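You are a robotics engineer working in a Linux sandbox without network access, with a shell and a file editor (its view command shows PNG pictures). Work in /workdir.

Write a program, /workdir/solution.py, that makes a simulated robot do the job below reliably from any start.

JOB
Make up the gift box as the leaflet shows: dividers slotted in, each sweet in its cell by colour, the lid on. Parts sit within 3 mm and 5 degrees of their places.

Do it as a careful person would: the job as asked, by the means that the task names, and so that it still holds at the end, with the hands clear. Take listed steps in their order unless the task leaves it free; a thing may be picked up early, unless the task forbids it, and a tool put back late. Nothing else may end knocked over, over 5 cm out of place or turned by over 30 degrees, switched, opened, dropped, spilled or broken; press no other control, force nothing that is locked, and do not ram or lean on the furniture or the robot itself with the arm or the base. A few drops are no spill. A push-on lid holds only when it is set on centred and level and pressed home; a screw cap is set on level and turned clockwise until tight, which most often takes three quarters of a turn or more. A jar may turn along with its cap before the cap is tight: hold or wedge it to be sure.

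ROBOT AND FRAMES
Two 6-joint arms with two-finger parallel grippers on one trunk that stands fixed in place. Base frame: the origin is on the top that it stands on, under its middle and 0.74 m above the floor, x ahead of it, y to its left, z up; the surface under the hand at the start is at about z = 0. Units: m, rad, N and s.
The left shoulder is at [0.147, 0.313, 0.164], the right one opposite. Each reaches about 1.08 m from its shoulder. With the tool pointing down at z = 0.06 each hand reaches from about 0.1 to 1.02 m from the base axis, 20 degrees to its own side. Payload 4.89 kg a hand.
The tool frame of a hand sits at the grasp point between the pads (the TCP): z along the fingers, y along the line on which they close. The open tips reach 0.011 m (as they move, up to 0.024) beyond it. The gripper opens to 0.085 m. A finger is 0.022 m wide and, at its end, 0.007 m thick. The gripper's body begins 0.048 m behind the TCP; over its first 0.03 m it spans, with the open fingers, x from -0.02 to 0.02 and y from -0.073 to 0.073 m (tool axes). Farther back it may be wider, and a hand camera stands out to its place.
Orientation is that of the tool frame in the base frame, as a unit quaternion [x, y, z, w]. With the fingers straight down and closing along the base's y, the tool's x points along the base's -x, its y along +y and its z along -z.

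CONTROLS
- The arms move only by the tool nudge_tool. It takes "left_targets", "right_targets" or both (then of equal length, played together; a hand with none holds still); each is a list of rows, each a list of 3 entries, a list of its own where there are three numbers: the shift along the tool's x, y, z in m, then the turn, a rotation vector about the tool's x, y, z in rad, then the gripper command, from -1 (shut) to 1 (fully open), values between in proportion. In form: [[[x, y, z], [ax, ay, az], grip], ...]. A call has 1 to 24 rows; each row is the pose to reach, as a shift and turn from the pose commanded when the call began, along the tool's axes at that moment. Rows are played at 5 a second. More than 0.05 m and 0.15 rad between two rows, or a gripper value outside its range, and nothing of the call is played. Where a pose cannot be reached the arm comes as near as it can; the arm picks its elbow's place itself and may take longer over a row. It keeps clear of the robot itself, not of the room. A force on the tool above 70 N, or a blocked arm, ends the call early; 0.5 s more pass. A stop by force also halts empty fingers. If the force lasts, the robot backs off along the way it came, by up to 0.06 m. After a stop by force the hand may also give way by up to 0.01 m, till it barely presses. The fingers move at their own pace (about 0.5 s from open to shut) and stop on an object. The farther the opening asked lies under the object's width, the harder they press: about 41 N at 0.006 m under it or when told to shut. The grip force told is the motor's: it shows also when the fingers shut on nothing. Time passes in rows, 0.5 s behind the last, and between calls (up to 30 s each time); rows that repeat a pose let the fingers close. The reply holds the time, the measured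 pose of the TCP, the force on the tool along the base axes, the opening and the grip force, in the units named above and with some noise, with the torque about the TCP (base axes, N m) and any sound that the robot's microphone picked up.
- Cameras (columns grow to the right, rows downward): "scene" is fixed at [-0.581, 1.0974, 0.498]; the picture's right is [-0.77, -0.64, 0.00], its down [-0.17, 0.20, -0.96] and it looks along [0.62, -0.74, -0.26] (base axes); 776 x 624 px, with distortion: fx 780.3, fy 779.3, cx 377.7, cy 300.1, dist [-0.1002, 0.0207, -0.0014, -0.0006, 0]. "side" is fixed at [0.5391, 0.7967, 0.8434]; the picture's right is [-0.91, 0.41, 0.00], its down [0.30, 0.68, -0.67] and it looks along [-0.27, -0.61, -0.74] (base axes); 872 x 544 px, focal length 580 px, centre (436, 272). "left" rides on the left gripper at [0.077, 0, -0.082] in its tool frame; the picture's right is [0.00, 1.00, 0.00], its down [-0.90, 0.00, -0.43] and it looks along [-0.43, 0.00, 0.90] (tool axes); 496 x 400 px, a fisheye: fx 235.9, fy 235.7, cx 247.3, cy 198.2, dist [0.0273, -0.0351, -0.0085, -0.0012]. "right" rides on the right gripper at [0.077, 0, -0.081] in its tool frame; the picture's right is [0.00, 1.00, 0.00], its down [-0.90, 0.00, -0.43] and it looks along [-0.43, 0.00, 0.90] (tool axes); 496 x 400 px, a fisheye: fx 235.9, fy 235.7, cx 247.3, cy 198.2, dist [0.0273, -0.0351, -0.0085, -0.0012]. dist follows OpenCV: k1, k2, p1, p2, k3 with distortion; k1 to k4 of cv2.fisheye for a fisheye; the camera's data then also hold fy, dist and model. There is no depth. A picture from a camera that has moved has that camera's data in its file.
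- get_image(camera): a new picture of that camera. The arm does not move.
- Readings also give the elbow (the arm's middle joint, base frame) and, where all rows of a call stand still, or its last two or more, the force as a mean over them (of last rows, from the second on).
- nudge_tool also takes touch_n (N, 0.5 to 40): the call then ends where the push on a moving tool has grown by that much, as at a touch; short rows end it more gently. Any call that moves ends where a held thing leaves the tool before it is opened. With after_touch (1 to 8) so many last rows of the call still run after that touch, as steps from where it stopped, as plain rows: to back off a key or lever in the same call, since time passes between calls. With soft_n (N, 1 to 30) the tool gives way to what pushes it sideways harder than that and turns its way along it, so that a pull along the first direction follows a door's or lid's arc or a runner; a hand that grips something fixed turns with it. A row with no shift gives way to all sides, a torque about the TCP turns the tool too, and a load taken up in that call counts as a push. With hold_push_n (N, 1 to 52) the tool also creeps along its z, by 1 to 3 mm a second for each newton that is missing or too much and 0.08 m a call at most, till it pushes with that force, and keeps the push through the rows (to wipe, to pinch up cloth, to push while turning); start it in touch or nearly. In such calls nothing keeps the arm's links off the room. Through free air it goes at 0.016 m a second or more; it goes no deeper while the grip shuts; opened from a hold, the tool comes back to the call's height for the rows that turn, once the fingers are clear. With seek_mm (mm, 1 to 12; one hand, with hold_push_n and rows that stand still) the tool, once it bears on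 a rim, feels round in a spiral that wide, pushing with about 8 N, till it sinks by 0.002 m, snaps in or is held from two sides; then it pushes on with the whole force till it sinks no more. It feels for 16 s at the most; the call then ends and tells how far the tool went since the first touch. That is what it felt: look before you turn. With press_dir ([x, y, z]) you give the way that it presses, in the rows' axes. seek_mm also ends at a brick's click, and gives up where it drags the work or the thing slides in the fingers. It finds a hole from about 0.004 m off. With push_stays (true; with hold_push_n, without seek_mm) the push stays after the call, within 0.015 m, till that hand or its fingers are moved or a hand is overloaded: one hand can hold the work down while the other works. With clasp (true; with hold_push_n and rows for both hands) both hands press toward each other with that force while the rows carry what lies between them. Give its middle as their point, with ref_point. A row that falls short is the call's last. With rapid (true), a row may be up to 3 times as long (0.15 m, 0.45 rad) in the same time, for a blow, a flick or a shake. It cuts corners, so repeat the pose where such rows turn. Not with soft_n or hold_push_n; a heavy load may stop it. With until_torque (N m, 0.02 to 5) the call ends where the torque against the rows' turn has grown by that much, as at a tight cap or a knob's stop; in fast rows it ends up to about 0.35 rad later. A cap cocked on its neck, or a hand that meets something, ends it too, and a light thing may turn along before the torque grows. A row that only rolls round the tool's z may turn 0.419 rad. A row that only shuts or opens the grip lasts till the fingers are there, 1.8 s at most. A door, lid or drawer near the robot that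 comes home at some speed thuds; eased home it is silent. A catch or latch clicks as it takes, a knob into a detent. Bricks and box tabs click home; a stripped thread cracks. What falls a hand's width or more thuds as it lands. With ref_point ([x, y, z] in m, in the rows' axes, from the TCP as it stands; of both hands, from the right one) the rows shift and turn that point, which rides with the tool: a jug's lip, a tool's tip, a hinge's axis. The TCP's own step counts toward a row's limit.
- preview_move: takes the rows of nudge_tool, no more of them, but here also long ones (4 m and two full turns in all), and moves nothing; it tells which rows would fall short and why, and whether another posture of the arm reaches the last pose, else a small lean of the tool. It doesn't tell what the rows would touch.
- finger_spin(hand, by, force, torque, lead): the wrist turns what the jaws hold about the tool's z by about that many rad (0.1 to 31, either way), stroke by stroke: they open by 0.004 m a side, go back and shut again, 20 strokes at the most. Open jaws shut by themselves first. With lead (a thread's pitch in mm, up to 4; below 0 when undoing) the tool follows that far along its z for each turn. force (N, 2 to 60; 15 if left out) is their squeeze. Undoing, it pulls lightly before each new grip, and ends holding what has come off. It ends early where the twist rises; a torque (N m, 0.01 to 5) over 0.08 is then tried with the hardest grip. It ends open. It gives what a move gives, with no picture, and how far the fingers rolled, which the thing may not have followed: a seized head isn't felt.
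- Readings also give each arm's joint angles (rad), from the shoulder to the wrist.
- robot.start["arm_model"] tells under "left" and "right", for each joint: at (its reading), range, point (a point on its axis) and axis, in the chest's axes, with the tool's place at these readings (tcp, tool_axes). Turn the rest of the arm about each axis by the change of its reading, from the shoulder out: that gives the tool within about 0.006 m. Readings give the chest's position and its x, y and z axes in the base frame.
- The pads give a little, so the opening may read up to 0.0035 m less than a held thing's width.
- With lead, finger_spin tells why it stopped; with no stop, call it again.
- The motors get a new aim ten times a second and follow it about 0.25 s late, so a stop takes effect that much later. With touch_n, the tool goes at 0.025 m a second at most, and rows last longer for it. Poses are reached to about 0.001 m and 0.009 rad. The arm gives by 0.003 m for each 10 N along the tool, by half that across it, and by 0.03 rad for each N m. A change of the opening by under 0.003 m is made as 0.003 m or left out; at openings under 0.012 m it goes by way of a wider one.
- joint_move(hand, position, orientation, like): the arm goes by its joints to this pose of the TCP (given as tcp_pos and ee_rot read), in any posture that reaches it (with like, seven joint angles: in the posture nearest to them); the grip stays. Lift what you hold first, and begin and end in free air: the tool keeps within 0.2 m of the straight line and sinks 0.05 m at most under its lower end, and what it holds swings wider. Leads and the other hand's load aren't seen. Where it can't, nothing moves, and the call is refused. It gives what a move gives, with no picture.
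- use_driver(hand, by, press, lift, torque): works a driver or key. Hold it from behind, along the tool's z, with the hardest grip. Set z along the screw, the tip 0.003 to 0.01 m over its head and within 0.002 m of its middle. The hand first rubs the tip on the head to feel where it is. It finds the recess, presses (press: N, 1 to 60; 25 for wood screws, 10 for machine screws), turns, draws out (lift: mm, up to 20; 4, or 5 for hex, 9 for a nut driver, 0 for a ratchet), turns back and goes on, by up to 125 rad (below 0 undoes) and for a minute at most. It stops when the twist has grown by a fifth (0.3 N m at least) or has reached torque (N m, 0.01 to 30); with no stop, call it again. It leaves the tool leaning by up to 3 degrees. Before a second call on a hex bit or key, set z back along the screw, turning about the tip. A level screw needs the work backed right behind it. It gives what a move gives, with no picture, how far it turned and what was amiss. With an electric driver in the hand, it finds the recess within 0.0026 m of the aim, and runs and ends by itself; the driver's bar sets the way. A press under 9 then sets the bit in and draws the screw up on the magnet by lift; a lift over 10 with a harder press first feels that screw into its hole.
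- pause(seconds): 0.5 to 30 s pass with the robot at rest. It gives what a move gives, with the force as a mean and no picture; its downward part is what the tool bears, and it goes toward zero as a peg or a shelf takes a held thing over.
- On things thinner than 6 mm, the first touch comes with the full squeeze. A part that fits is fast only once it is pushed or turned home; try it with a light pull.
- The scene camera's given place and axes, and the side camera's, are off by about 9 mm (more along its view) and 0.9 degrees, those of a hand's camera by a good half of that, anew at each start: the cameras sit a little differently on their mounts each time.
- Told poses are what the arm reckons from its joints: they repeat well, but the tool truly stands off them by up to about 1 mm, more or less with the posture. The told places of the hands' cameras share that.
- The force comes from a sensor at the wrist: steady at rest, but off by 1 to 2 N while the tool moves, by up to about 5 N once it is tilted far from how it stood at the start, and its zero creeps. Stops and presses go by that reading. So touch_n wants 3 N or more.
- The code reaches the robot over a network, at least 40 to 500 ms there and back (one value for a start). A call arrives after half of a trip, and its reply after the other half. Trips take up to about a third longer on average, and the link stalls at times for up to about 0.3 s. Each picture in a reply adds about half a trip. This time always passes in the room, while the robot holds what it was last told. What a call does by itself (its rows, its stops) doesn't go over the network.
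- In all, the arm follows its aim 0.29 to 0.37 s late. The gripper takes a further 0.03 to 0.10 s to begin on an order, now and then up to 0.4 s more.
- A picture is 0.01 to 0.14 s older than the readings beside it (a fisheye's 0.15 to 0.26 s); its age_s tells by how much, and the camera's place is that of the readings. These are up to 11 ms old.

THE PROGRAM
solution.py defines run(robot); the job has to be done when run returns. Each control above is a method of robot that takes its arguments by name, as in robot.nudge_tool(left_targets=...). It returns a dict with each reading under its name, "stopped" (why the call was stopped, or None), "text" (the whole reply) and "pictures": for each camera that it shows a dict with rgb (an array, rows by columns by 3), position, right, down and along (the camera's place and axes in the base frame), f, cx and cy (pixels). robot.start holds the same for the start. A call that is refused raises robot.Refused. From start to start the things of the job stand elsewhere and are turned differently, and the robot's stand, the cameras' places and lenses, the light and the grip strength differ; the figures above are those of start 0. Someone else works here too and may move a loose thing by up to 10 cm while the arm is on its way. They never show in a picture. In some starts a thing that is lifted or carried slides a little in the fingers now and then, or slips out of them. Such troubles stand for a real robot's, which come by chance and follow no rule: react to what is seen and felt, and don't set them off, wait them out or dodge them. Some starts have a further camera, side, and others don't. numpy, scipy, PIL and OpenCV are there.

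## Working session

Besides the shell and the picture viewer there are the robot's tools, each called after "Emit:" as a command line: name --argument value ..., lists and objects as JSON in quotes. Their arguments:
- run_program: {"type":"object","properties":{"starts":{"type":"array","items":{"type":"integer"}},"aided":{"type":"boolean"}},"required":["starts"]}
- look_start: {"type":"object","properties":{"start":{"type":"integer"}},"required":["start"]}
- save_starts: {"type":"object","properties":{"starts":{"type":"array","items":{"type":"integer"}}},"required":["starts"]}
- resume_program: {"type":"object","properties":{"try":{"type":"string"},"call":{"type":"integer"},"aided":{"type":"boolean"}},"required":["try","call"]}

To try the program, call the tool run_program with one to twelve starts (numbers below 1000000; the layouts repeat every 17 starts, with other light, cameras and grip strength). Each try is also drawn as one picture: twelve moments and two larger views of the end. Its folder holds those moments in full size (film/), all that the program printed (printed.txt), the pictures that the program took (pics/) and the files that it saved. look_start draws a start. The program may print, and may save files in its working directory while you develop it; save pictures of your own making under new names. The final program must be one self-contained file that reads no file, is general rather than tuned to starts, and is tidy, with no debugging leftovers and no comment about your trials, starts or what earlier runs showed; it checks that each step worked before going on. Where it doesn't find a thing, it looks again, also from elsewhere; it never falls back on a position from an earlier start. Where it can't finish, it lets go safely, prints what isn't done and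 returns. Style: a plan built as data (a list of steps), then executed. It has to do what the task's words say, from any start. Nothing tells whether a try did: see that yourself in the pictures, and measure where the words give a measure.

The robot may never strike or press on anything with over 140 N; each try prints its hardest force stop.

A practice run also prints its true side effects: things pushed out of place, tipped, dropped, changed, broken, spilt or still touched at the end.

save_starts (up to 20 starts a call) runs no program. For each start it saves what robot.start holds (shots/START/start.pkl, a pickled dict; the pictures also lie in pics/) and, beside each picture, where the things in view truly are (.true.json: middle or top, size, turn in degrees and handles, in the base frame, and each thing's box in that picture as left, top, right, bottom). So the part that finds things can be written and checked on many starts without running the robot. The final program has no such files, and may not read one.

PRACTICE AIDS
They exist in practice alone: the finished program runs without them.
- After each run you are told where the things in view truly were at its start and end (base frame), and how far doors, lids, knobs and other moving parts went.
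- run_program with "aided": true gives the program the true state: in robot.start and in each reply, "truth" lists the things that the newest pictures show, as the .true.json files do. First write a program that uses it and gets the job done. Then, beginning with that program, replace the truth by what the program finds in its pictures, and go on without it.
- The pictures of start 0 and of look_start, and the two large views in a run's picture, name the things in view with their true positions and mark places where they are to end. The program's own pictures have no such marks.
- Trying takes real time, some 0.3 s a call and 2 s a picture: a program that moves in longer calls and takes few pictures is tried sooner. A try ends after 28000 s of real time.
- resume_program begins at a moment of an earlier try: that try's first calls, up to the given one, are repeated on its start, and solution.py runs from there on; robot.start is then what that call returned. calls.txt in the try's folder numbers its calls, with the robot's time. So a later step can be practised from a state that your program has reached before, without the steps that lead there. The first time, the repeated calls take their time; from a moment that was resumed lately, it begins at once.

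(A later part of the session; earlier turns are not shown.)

```bash
cd /workdir; ls; wc -l src/*.py job.py; cat src/a_head.py
```

```text
__pycache__
base.py
build.sh
calls.py
dev.py
dump.py
exp.py
exp2.py
fit0.py
geo.py
held.py
job.py
lib.py
logwrap.py
mont.py
pics
pics.py
resume.py
runs
shots
solution.py
src
start0
t.py
t2.py
v
  115 src/a_head.py
  213 src/b_view.py
  147 src/c_box.py
   66 src/d_sweets.py
  104 src/m_hand.py
  481 job.py
 1126 total
"""Makes up the gift box as its leaflet shows: dividers, sweets, lid."""
from dataclasses import dataclass, replace

import cv2
import numpy as np
from scipy.ndimage import map_coordinates
from scipy.spatial.transform import Rotation

# Sizes of the parts, in m. A part's x is its long side, its z points up.
BOX_HALF = np.array([0.111, 0.099])
BOX_INNER = np.array([0.103, 0.091])
BOX_RIM = 0.046
BOX_FLOOR = 0.006
GROOVE = np.array([0.035, 0.031])
CELL = 2 * GROOVE
DIVIDER_HALF = {"long": 0.106, "short": 0.094}
DIVIDER_HEIGHT = 0.024
DIVIDER_THICK = 0.004
RACK_FLOOR = 0.008
PLUG_HALF = np.array([0.1025, 0.0905])
PLUG_WIDTH = 0.01
PLUG_DEPTH = 0.006
LID_TOP = 0.009
HANDLE_HALF = np.array([0.034, 0.007])
HANDLE_TOP = 0.031
SWEET_HEIGHT = 0.031
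SWEET_WIDTH = 0.04
TRAY_FLOOR = 0.004

UP = np.array([0.0, 0.0, 1.0])


# ---------------------------------------------------------------- geometry

def wrap(angle, period=2 * np.pi):
    return (angle + period / 2) % period - period / 2


def turn(vector):
    return Rotation.from_rotvec(vector).as_matrix()


def turn_vector(matrix):
    return Rotation.from_matrix(matrix).as_rotvec()


def apart(one, other):
    """The distance of two points, seen from above."""
    return float(np.hypot(one[0] - other[0], one[1] - other[1]))


def heading(yaw):
    return np.array([np.cos(yaw), np.sin(yaw), 0.0])


@dataclass(frozen=True)
class Frame:
    """A place and three axes."""
    pos: np.ndarray
    rot: np.ndarray

    @staticmethod
    def flat(x, y, yaw, z=0.0):
        return Frame(np.array([x, y, z], float), turn(yaw * UP))

    @property
    def yaw(self):
        return np.arctan2(self.rot[1, 0], self.rot[0, 0])

    def facing(self, yaw):
        """The same place of a part that looks alike from both ends, with its x nearest to that yaw."""
        return self if np.cos(self.yaw - yaw) > 0 else self @ Frame.flat(0, 0, np.pi)

    def to_world(self, points):
        return np.asarray(points) @ self.rot.T + self.pos

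    def to_local(self, points):
        return (np.asarray(points) - self.pos) @ self.rot

    def __matmul__(self, other):
        return Frame(self.to_world(other.pos), self.rot @ other.rot)

    def inverse(self):
        return Frame(-self.pos @ self.rot, self.rot.T)

    def moved(self, step):
        """Shifted by step[:3] and turned by step[3:6], along its own axes."""
        return Frame(self.to_world(step[:3]), self.rot @ turn(step[3:6]))


@dataclass(frozen=True)
class Pose:
    """A tool pose. The fingers point down, leaning by `lean` toward the heading `yaw`;
    the hand's camera lies on the side opposite that heading. The yaw is not wrapped."""
    pos: np.ndarray
    yaw: float
    lean: float = 0.0

    @staticmethod
    def of(frame, rough_yaw):
        closing, fingers = frame.rot[:, 1], frame.rot[:, 2]
        yaw = rough_yaw + wrap(np.arctan2(-closing[0], closing[1]) - rough_yaw)
        return Pose(frame.pos, yaw, np.arctan2(fingers @ heading(yaw), -fingers[2]))

    @property
    def frame(self):
        rot = turn(self.yaw * UP) @ turn([0, -self.lean, 0]) @ np.diag([-1.0, 1.0, -1.0])
        return Frame(np.asarray(self.pos, float), rot)

    def shifted(self, step):
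        return replace(self, pos=self.pos + np.asarray(step))

    def at_height(self, z):
        return replace(self, pos=np.array([self.pos[0], self.pos[1], z]))
```

```bash
cd /workdir; cat src/b_view.py src/c_box.py
```

```text
# ---------------------------------------------------------------- pictures

GREY = np.float32([0.3, 0.5, 0.2])
WOODY = np.float32([0.0, 1.0, -0.7])
RED = np.float32([1.0, -1.0, 0.0])


def picture_axes(picture):
    axes = np.array([picture["right"], picture["down"], picture["along"]]).T
    return Rotation.from_matrix(axes).as_matrix()


class Camera:
    """A hand's camera: how it sits on the tool, as told and as measured."""

    def __init__(self, picture, tool):
        self.told = tool.inverse() @ Frame(np.asarray(picture["position"]), picture_axes(picture))
        self.mount = self.told
        self.calibrated = False


class View:
    """One fisheye picture, with the tool's pose at that time."""

    def __init__(self, picture, camera, tcp, opening):
        self.camera = camera
        self.rgb = cv2.GaussianBlur(picture["rgb"].astype(np.float32), (0, 0), 0.6)
        self.grey = self.rgb @ GREY
        self.log = np.log(self.rgb + 8)
        self.focal = np.array([picture["f"], picture["fy"]])
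        self.centre = np.array([picture["cx"], picture["cy"]])
        self.dist = picture["dist"]
        self.tool = Frame(np.asarray(tcp, float), picture_axes(picture) @ camera.told.rot.T)
        self.clear = self._clear_pixels(opening)

    @property
    def eye(self):
        return self.tool @ self.camera.mount

    def _radius(self, angle):
        k, a2 = self.dist, angle * angle
        return angle * (1 + a2 * (k[0] + a2 * (k[1] + a2 * (k[2] + a2 * k[3]))))

    def project(self, points, eye=None):
        q = (eye or self.eye).to_local(points)
        r = np.maximum(np.hypot(q[..., 0], q[..., 1]), 1e-9)
        angle = np.minimum(np.arctan2(r, q[..., 2]), 1.35)
        return q[..., :2] * (self._radius(angle) / r)[..., None] * self.focal + self.centre

    def rays(self, pixels):
        d = (np.asarray(pixels, float) - self.centre) / self.focal
        r = np.maximum(np.linalg.norm(d, axis=-1), 1e-9)
        table = np.linspace(0, 1.35, 400)
        angle = np.interp(r, self._radius(table), table)
        local = np.concatenate([d * (np.sin(angle) / r)[..., None], np.cos(angle)[..., None]], -1)
        return local @ self.eye.rot.T

    def on_plane(self, pixels, z):
        rays, origin = self.rays(pixels), self.eye.pos
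        return origin + rays * ((z - origin[2]) / np.minimum(rays[..., 2], -1e-3))[..., None]

    def _clear_pixels(self, opening):
        """True where the picture shows the room, not the gripper or the lens's rim."""
        rows, cols = self.grey.shape
        mask = np.zeros((rows, cols), np.uint8)
        cv2.circle(mask, tuple(int(v) for v in self.centre), int(cols / 2) - 6, 1, -1)
        mask[:3], mask[-3:] = 0, 0
        pad, tip = opening / 2, tip_reach(opening)
        margin = 0.001 if self.camera.calibrated else 0.005
        solids = [(0.011, [(pad, tip), (pad + 0.007, tip), (pad + 0.007, tip - 0.04), (pad, tip - 0.04)]),
                  (0.008, [(pad, tip - 0.006), (pad + 0.013, tip - 0.006), (pad + 0.013, tip - 0.04)]),
                  (0.02, [(pad, tip - 0.04), (pad + 0.013, tip - 0.04), (0.02, -0.07), (0.006, -0.07)]),
                  (0.014, [(pad + 0.01, tip - 0.038), (pad + 0.032, tip - 0.047), (pad + 0.036, -0.085),
                           (0.02, -0.085)]),
                  (0.02, [(0, -0.062), (0.05, -0.062), (0.05, -0.1), (0, -0.1)])]
        for half, corners in solids:
            for side in (1, -1):
                points = [(x, side * y + dy, z + margin) for y, z in corners
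                          for x in (half + margin, -half) for dy in (-margin, margin)]
                pixels = self.project(np.array(points), self.camera.mount)
                cv2.fillConvexPoly(mask, cv2.convexHull(pixels.astype(np.int32)), 0)
        return mask.astype(bool)

    def sees(self, pixels):
        rows, cols = self.clear.shape
        u, v = np.rint(pixels[..., 0]).astype(int), np.rint(pixels[..., 1]).astype(int)
        return self.clear[np.clip(v, 0, rows - 1), np.clip(u, 0, cols - 1)]

    def from_above(self, frame, half, cell, image=None):
        """The picture laid onto the xy plane of `frame`, and where that is valid.
        Columns run along its x and rows along its y, both from -half to half."""
        ticks = np.arange(-round(half / cell), round(half / cell) + 1) * cell
        x, y = np.meshgrid(ticks, ticks)
        pixels = self.project(frame.to_world(np.stack([x, y, 0 * x], -1))).astype(np.float32)
        flat = cv2.remap(self.rgb if image is None else image, pixels[..., 0], pixels[..., 1], cv2.INTER_LINEAR)
        return flat, self.sees(pixels)


def tip_reach(opening):
    """How far the finger tips stand beyond the TCP."""
    return np.sqrt(0.0571 ** 2 - (opening / 2 - 0.005) ** 2) - 0.0325


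# ---------------------------------------------------------------- fitting outlines to pictures

class Outline:
    """Edges of a part as sample points. A segment is given by its two ends, the way toward its
    brighter side, and the normals of a face that has to look at the camera and of one that must not.
    Brightness is the mix `tint` of red, green and blue."""

    def __init__(self, segments, tint=GREY, spacing=0.004):
        samples = []
        for group, (start, end, bright, shown, hidden) in enumerate(segments):
            length = np.linalg.norm(end - start)
            for t in np.linspace(0, 1, max(3, round(length / spacing) + 1)):
                samples.append([start + t * (end - start), (end - start) / length, bright, shown, hidden, [group] * 3])
        self.points, self.along, self.bright, self.shown, self.hidden, group = np.array(samples).transpose(1, 0, 2)
        self.group = group[:, 0].astype(int)
        self.tint = tint


@dataclass
class Matches:
    view: View
    points: np.ndarray
    pixels: np.ndarray
    normals: np.ndarray
    group: np.ndarray
    visible: int

    def misses(self, frame, eye, bloom):
        drawn = self.view.project(frame.to_world(self.points), eye)
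        return ((drawn - self.pixels) * self.normals).sum(1) - bloom


def match_edges(view, outline, frame, reach):
    """Looks for each visible sample's edge within `reach` pixels across it."""
    points = frame.to_world(outline.points)
    pixels = view.project(points)
    along = view.project(points + 1e-4 * outline.along @ frame.rot.T) - pixels
    along /= np.linalg.norm(along, axis=1, keepdims=True) + 1e-12
    normals = along[:, ::-1] * [-1, 1]
    bright = view.project(points + 1e-4 * outline.bright @ frame.rot.T) - pixels
    normals *= np.where((bright * normals).sum(1) < 0, -1, 1)[:, None]
    to_eye = frame.to_local(view.eye.pos) - outline.points
    facing = ((to_eye * outline.shown).sum(1) > 0) & ((to_eye * outline.hidden).sum(1) <= 0)
    shown = facing & view.sees(pixels + 2 * normals) & view.sees(pixels - 2 * normals)
    pixels, along, normals = pixels[shown], along[shown], normals[shown]
    if not shown.any():
        return Matches(view, outline.points[shown], pixels, normals, outline.group[shown], 0)

    offsets = np.arange(-reach - 1, reach + 1.01, 0.25)
    profile = 0
    for slide in (-1, 0, 1):
        spots = (pixels[:, None] + offsets[:, None] * normals[:, None] + slide * along[:, None]).astype(np.float32)
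        profile = profile + cv2.remap(view.rgb, spots[..., 0], spots[..., 1], cv2.INTER_CUBIC) / 3
    change = profile[:, 5:] - profile[:, :-5]
    slope = change @ outline.tint
    offsets = (offsets[5:] + offsets[:-5]) / 2
    best = np.clip(slope.argmax(1), 1, len(offsets) - 2)
    before, peak, after = (slope[np.arange(len(best)), best + k] for k in (-1, 0, 1))
    where = offsets[best] + 0.125 * (before - after) / np.minimum(before - 2 * peak + after, -1e-6)
    found = (peak > 3.5) & (peak >= before) & (peak >= after)
    return Matches(view, outline.points[shown][found], (pixels + where[:, None] * normals)[found],
                   normals[found], outline.group[shown][found], int(shown.sum()))


def robust_solve(misses, spread, scale, rounds=4):
    """Gauss-Newton from zero with Cauchy weights; `spread` is each unknown's prior range."""
    spread = np.asarray(spread, float)
    x = np.zeros(len(spread))
    free = np.flatnonzero(spread)
    for _ in range(rounds):
        r = misses(x)
        jacobian = np.stack([(misses(x + 1e-6 * np.eye(len(x))[k]) - r) / 1e-6 for k in free], 1)
        weighted = jacobian / (1 + (r / scale) ** 2)[:, None]
        prior = np.diag((scale / spread[free]) ** 2)
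        x[free] -= np.linalg.solve(weighted.T @ jacobian + prior, weighted.T @ r + prior @ x[free])
    return x


@dataclass
class Fit:
    frame: Frame
    support: float
    count: int


ON_TABLE = (0.02, 0.02, 0, 0, 0, 0.2)


def fit_outline(views, outline, frame, freedom=ON_TABLE, reaches=(6, 3, 2, 1.5), calibrate=False):
    """Moves `frame` till the outline lies on the pictures' edges. With `calibrate`, the mount of
    the views' camera is fitted too. The support is the share of visible samples that agree."""
    camera = views[0].camera
    spread = [*freedom, 0.3] + [0.005 * calibrate] * 3 + [0.01 * calibrate] * 3
    for reach in reaches:
        matches = [match_edges(view, outline, frame, reach) for view in views]

        def misses(x):
            part, mount = frame.moved(x[:6]), camera.mount.moved(x[7:])
            return np.concatenate([m.misses(part, m.view.tool @ mount, x[6]) for m in matches])

        if sum(len(m.points) for m in matches) < 10:
            return Fit(frame, 0.0, 0)
        x = robust_solve(misses, spread, max(reach / 4, 0.35))
        count = int((np.abs(misses(x)) < 0.8).sum())
        frame = frame.moved(x[:6])
        if calibrate:
            camera.mount = camera.mount.moved(x[7:])
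    return Fit(frame, count / sum(m.visible for m in matches), count)



# ---------------------------------------------------------------- the parts' outlines

AXES = np.eye(3)
SIDES = [(axis, sign * AXES[axis], AXES[1 - axis]) for axis in (0, 1) for sign in (1, -1)]


def box_outline(with_floor):
    segments = []
    for axis, out, along in SIDES:
        length, groove = BOX_INNER[1 - axis] - 0.005, GROOVE[1 - axis]
        outer = out * BOX_HALF[axis] + BOX_RIM * UP
        segments.append((outer - length * along, outer + length * along, -out, UP, -UP))
        for a, b in ((-length, -groove - 0.006), (0.006 - groove, groove - 0.006), (groove + 0.006, length)):
            for z, bright in ((BOX_RIM, out), (BOX_FLOOR, -out))[:1 + with_floor]:
                inner = out * BOX_INNER[axis] + z * UP
                segments.append((inner + a * along, inner + b * along, bright, -out, -UP))
    return Outline(segments)


def block_segments(half, bottom, top):
    """The silhouette of a dark block."""
    segments = []
    for axis, out, along in SIDES:
        middle, reach = out * half[axis], along * (half[1 - axis] - min(half) / 2)
        segments.append((middle + top * UP - reach, middle + top * UP + reach, out, UP, out))
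        segments.append((middle + bottom * UP - reach, middle + bottom * UP + reach, out, out, -UP))
    return segments


def divider_outline(half):
    segments = block_segments((half, DIVIDER_THICK / 2), 0, DIVIDER_HEIGHT)
    for end in (AXES[0], -AXES[0]):
        for face in (AXES[1], -AXES[1]):
            foot = end * half + face * DIVIDER_THICK / 2
            segments.append((foot + 0.003 * UP, foot + (DIVIDER_HEIGHT - 0.003) * UP, end, face, end))
    return Outline(segments, WOODY)


def lid_outline():
    segments = []
    for axis, out, along in SIDES:
        reach = along * (PLUG_HALF[1 - axis] - PLUG_WIDTH - 0.002)
        for inset, bright in ((0, -out), (PLUG_WIDTH, out)):
            middle = out * (PLUG_HALF[axis] - inset) + PLUG_DEPTH * UP
            segments.append((middle - reach, middle + reach, bright, UP, -UP))
    return Outline(segments + block_segments(HANDLE_HALF, LID_TOP, HANDLE_TOP))


EMPTY_BOX = box_outline(True)
BOX_TOP = box_outline(False)
LID = lid_outline()
DIVIDER = {kind: divider_outline(half) for kind, half in DIVIDER_HALF.items()}


# ---------------------------------------------------------------- finding parts

CELL_SIZE = 0.002


def find_bars(view, feature, centre, radius, z, bars, width, contrast, count):
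    """Where thin bars, high in the picture `feature`, lie on the plane at height z. Each bar is
    (x, y, half length in x, half length in y, weight). Gives scores and frames, best first."""
    margin = max(np.hypot(abs(x) + dx, abs(y) + dy) for x, y, dx, dy, _ in bars)
    flat, seen = view.from_above(Frame.flat(*centre[:2], 0, z), radius + margin, CELL_SIZE, feature)
    size, kernel = len(flat), int(width / CELL_SIZE) | 1
    ticks = (np.arange(size) - size // 2) * CELL_SIZE
    within = np.hypot(*np.meshgrid(ticks, ticks)) < radius
    found = []
    for yaw in np.radians(np.arange(0, 180, 3)):
        warp = cv2.getRotationMatrix2D((size // 2, size // 2), np.degrees(yaw), 1)
        turned = cv2.warpAffine(flat, warp, (size, size))
        valid = cv2.warpAffine(seen.astype(np.float32), warp, (size, size))
        ridges = [valid * np.tanh(cv2.morphologyEx(cv2.blur(turned, smooth), cv2.MORPH_TOPHAT, across) / contrast)
                  for smooth, across in (((3, 1), np.ones((kernel, 1))), ((1, 3), np.ones((1, kernel))))]
        score = 0
        for x, y, dx, dy, weight in bars:
            mean = cv2.blur(ridges[int(dy > dx)], (int(2 * dx / CELL_SIZE) | 1, int(2 * dy / CELL_SIZE) | 1))
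            score = score + weight * np.roll(mean, (-round(y / CELL_SIZE), -round(x / CELL_SIZE)), (0, 1))
        peaks = np.argwhere(within & (score > 0.25) & (score == cv2.dilate(score, np.ones((9, 15)))))
        for row, col in peaks:
            x, y, _ = Frame.flat(*centre[:2], yaw).to_world([ticks[col], ticks[row], 0])
            found.append((score[row, col], x, y, yaw))
    best = []
    for score, x, y, yaw in sorted(found, reverse=True):
        frame = Frame.flat(x, y, yaw)
        if not any(alike(frame, other, margin) for _, other in best):
            best.append((score, frame))
            if len(best) == count:
                break
    return best


def alike(one, other, length):
    along, across, _ = np.abs(one.to_local(other.pos))
    return along < length and across < 0.017 and abs(wrap(one.yaw - other.yaw, np.pi)) < 0.35


def stopped_bar(half, half_width, beyond):
    return [(0, 0, half, half_width, 1.0)] + [(s * (half + beyond), 0, beyond - 0.004, half_width, -0.3) for s in (1, -1)]


def best_fit(view, outline, frames, least_support, least_count):
    freedom = ON_TABLE if view.camera.calibrated else (0.02, 0.02, 0.006, 0.015, 0.015, 0.2)
    fits = [fit_outline([view], outline, frame, freedom) for frame in frames]
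    fits = [fit for fit in fits if fit.support > least_support and fit.count > least_count]
    return max(fits, key=lambda fit: fit.count, default=None)


def find_box(view, centre, radius):
    x, y = (BOX_HALF + BOX_INNER) / 2
    bars = [(s * x, 0, 0.002, y, 0.25) for s in (1, -1)] + [(0, s * y, x, 0.002, 0.25) for s in (1, -1)]
    frames = [frame for _, frame in find_bars(view, view.log[..., 1], centre, radius, BOX_RIM, bars, 0.018, 0.2, 5)]
    slack = BOX_HALF[0] - BOX_HALF[1]
    frames += [frame @ Frame.flat(sx * slack, sy * slack, np.pi / 2)
               for frame in frames[:1] for sx in (1, -1) for sy in (1, -1)]
    return best_fit(view, BOX_TOP, frames, 0.7, 90)


def find_lid(view, centre, radius):
    bars = stopped_bar(HANDLE_HALF[0], 0.006, 0.012)
    handles = find_bars(view, view.log @ RED, centre, radius, HANDLE_TOP - 0.005, bars, 0.04, 0.6, 6)
    return best_fit(view, LID, [frame for _, frame in handles], 0.5, 110)


def redness(view, frame):
    """How much redder than its surroundings the top of a divider at `frame` is."""
    along = np.linspace(-0.08, 0.08, 40)[:, None] * AXES[0]
    means = []
    for offset in (DIVIDER_HEIGHT * UP, 0.015 * AXES[1], -0.015 * AXES[1]):
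        pixels = view.project(frame.to_world(along + offset))
        u, v = np.rint(pixels[view.sees(pixels)]).astype(int).T
        means.append(np.median(view.log[v, u] @ RED) if len(u) else 0.0)
    return means[0] - max(means[1:])


def find_dividers(view, kind, centre, radius):
    """Scores and frames of the dividers of this kind that stand upright in their holder."""
    bars = stopped_bar(DIVIDER_HALF[kind], 0.002, 0.01)
    feature = {"long": 1.5, "short": -1.0}[kind] * view.log @ RED - np.log(np.maximum(view.rgb @ WOODY, 0) + 10)
    found = []
    for score, frame in find_bars(view, feature, centre, radius, RACK_FLOOR + 0.018, bars, 0.026, 0.6, 6):
        fit = fit_outline([view], DIVIDER[kind], replace(frame, pos=frame.pos + RACK_FLOOR * UP))
        if score > 0.4 and fit.support > 0.6 and (redness(view, fit.frame) > 0.1) == (kind == "long"):
            found.append((score, fit.frame))
    return found
```

```bash
cd /workdir; cat src/d_sweets.py src/m_hand.py
```

```text
# Each sweet has a dot on its top. Per colour, in log colour: the dot against the dough,
# and the dough's red and blue against its green. Brightness counts little, as shadows change it.
SWEET_LOOKS = {"pink": ((0.06, 0.34, -0.42), (0.44, 0.06)),
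               "green": ((0.0, -0.43, 0.0), (-0.18, -0.74)),
               "purple": ((0.08, 0.36, -0.11), (0.33, 0.41)),
               "white": ((0.41, -0.46, -0.53), (0.03, -0.07)),
               "yellow": ((-0.32, -0.04, 0.14), (0.17, -1.08))}
SHADE_PROOF = np.float32(np.eye(3) - 0.25)
CHROMA = np.float32([[1, 0], [-1, -1], [0, 1]])


@dataclass(eq=False)
class Sweet:
    colour: str
    top: np.ndarray
    contrast: float


def off_tint(chroma, tint):
    """How far a colour is from the tint, which may be paler or deeper."""
    depth = np.clip(chroma @ tint / np.dot(tint, tint), 0.4, 1.35)
    return np.linalg.norm(chroma - depth[..., None] * tint, axis=-1)


def ring_of(image, radius):
    angles = np.arange(8) * np.pi / 4
    return np.array([np.roll(image, (round(radius * np.sin(a)), round(radius * np.cos(a))), (0, 1)) for a in angles])


def dot_middle(view, rough, way):
    flat, _ = view.from_above(Frame.flat(*rough[:2], 0, rough[2]), 0.0065, 0.00025, view.log)
    ticks = (np.arange(len(flat)) - len(flat) // 2) * 0.00025
    x, y = np.meshgrid(ticks, ticks)
    level, reach = flat @ SHADE_PROOF @ way, np.hypot(x, y)
    low, high = np.median(level[reach > 0.006]), np.median(level[reach < 0.002])
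    weight = np.clip(3 * (level - low) / max(high - low, 0.05) - 1, 0, 1) * (reach < 0.006) + 1e-6
    return rough + np.array([(weight * x).sum(), (weight * y).sum(), 0]) / weight.sum()


def find_sweets(view, centre, radius, z):
    """The upright sweets whose tops are at about height z, the clearest first."""
    plane = Frame.flat(*centre[:2], 0, z)
    flat, seen = view.from_above(plane, radius + 0.015, 0.001, view.log)
    flat = cv2.blur(flat, (3, 3)) @ SHADE_PROOF
    seen = cv2.erode(seen.astype(np.uint8), np.ones((11, 11))) > 0
    near = ring_of(flat, 7)
    dough = np.median(near, 0)
    chroma = dough @ CHROMA
    even = np.sort(np.linalg.norm(ring_of(flat, 12) @ CHROMA - chroma, axis=-1), 0)[4] < 0.25
    found = []
    for colour, (mark, tint) in SWEET_LOOKS.items():
        way = np.float32(mark / np.dot(mark, mark))
        contrast = flat @ way - (near @ way).max(0)
        peaks = (contrast > 0.3) & (contrast == cv2.dilate(contrast, np.ones((11, 11))))
        for row, col in np.argwhere(peaks & seen & even & (off_tint(chroma, tint) < 0.14)):
            change = flat[row, col] - dough[row, col]
            rough = plane.to_world([(col - len(flat) // 2) * 0.001, (row - len(flat) // 2) * 0.001, 0])
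            if change @ way > 0.8 * np.linalg.norm(change) * np.linalg.norm(way) and apart(rough, centre) < radius:
                found.append(Sweet(colour, dot_middle(view, rough, way), contrast[row, col]))
    sweets = []
    for sweet in sorted(found, key=lambda sweet: -sweet.contrast):
        if all(apart(sweet.top, other.top) > 0.03 for other in sweets):
            sweets.append(sweet)
    return sweets


# ---------------------------------------------------------------- the hands

FULL_OPENING = 0.085


class Trouble(Exception):
    """A step did not go as it should."""


class Hand:
    def __init__(self, robot, side):
        self.robot, self.side = robot, side
        self.sign = 1 if side == "left" else -1
        self.base = np.array(robot.start["arm_model"][side]["point"][0]) * [1, 1, 0]
        self.asked_opening = FULL_OPENING
        self._read(robot.start)
        self.camera = Camera(robot.start["pictures"][side], self.tool)

    def _read(self, reply):
        def reading(name):
            return np.array(reply[f"{self.side}_{name}"], float)

        self.tool = Frame(reading("tcp_pos"), Rotation.from_quat(reading("ee_rot")).as_matrix())
        self.force = reading("mean force" if f"{self.side}_mean force" in reply else "wrist_force")
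        self.torque = reading("torque")
        self.opening, self.squeeze = float(reading("width")), float(reading("grip_force"))
        self.stopped = reply["stopped"]
        joints = reading("joint angles")
        self.pose = Pose.of(self.tool, self.sign * (joints[6] - joints[0]))

    def neutral_yaw(self, pos):
        """The yaw at which the last joint stands in the middle of its range."""
        x, y = (np.asarray(pos) - self.base)[:2]
        return np.arctan2(y, x) + self.sign * np.arcsin(min(1.0, 0.134 / np.hypot(x, y)))

    def easy_yaw(self, pos, yaw, period=np.pi):
        neutral = self.neutral_yaw(pos)
        return neutral + wrap(yaw - neutral, period)

    def _row(self, frame, origin):
        grip = float(np.clip(2 * self.asked_opening / FULL_OPENING - 1, -1, 1))
        step = origin.inverse() @ frame
        return [step.pos.tolist(), turn_vector(step.rot).tolist(), grip]

    def _play(self, rows, **options):
        self._read(self.robot.nudge_tool(**{self.side + "_targets": rows}, **options))
        if self.stopped:
            raise Trouble(f"the {self.side} hand was stopped: {self.stopped}")

    def _path(self, poses, stride, swing):
        path, last = [], self.pose
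        for pose in poses:
            turned = abs(pose.yaw - last.yaw) + abs(pose.lean - last.lean)
            count = max(1, int(np.ceil(max(np.linalg.norm(pose.pos - last.pos) / stride, turned / swing))))
            for t in np.arange(1, count + 1) / count:
                path.append(Pose(last.pos + t * (pose.pos - last.pos), last.yaw + t * (pose.yaw - last.yaw),
                                 last.lean + t * (pose.lean - last.lean)))
            last = pose
        return path

    def can_go(self, *poses):
        rows = [self._row(pose.frame, self.tool) for pose in self._path(poses, 0.4, 0.8)]
        return "fall short" not in self.robot.preview_move(**{self.side + "_targets": rows})["text"]

    def go(self, *poses, stride=0.03, **options):
        """Moves through the poses on straight lines."""
        path, origin = self._path(poses, stride, 0.11), self.tool
        while path:
            part, path = path[:22], path[22:]
            rows = [self._row(pose.frame, origin) for pose in part]
            self._play(rows + rows[-1:] * (not path), **options)
            origin = part[-1].frame
        if self.off(poses[-1]) > 0.008:
            raise Trouble(f"the {self.side} hand fell short of {poses[-1].pos.round(3)}")

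    def off(self, pose):
        """How far the tool, or a point 0.1 m beside it, is from where it would be at that pose."""
        turned = np.hypot(pose.yaw - self.pose.yaw, pose.lean - self.pose.lean)
        return np.hypot(np.linalg.norm(pose.pos - self.pose.pos), 0.1 * turned)

    def settle(self, pose, tolerance=0.0008):
        """Goes to a pose nearby, and corrects till it is there as exactly as the arm can."""
        for attempt in range(5):
            if self.off(pose) < tolerance + 0.0001 * attempt:
                return
            self.go(pose, stride=0.01)

    def nudge(self, steps):
        """Plays steps (x, y, z, yaw), each along the base's axes and from where the tool stands now."""
        self._play([self._row(Frame(self.tool.pos + step[:3], turn(step[3] * UP) @ self.tool.rot), self.tool)
                    for step in np.asarray(steps, float)])

    def lower(self, depth):
        self.nudge([(0, 0, -depth, 0)] * 3)

    def set_opening(self, opening):
        self.asked_opening = opening
        self.lower(0)

    def look(self):
        picture = self.robot.get_image(camera=self.side)["pictures"][self.side]
        return View(picture, self.camera, self.tool.pos, self.opening)
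```

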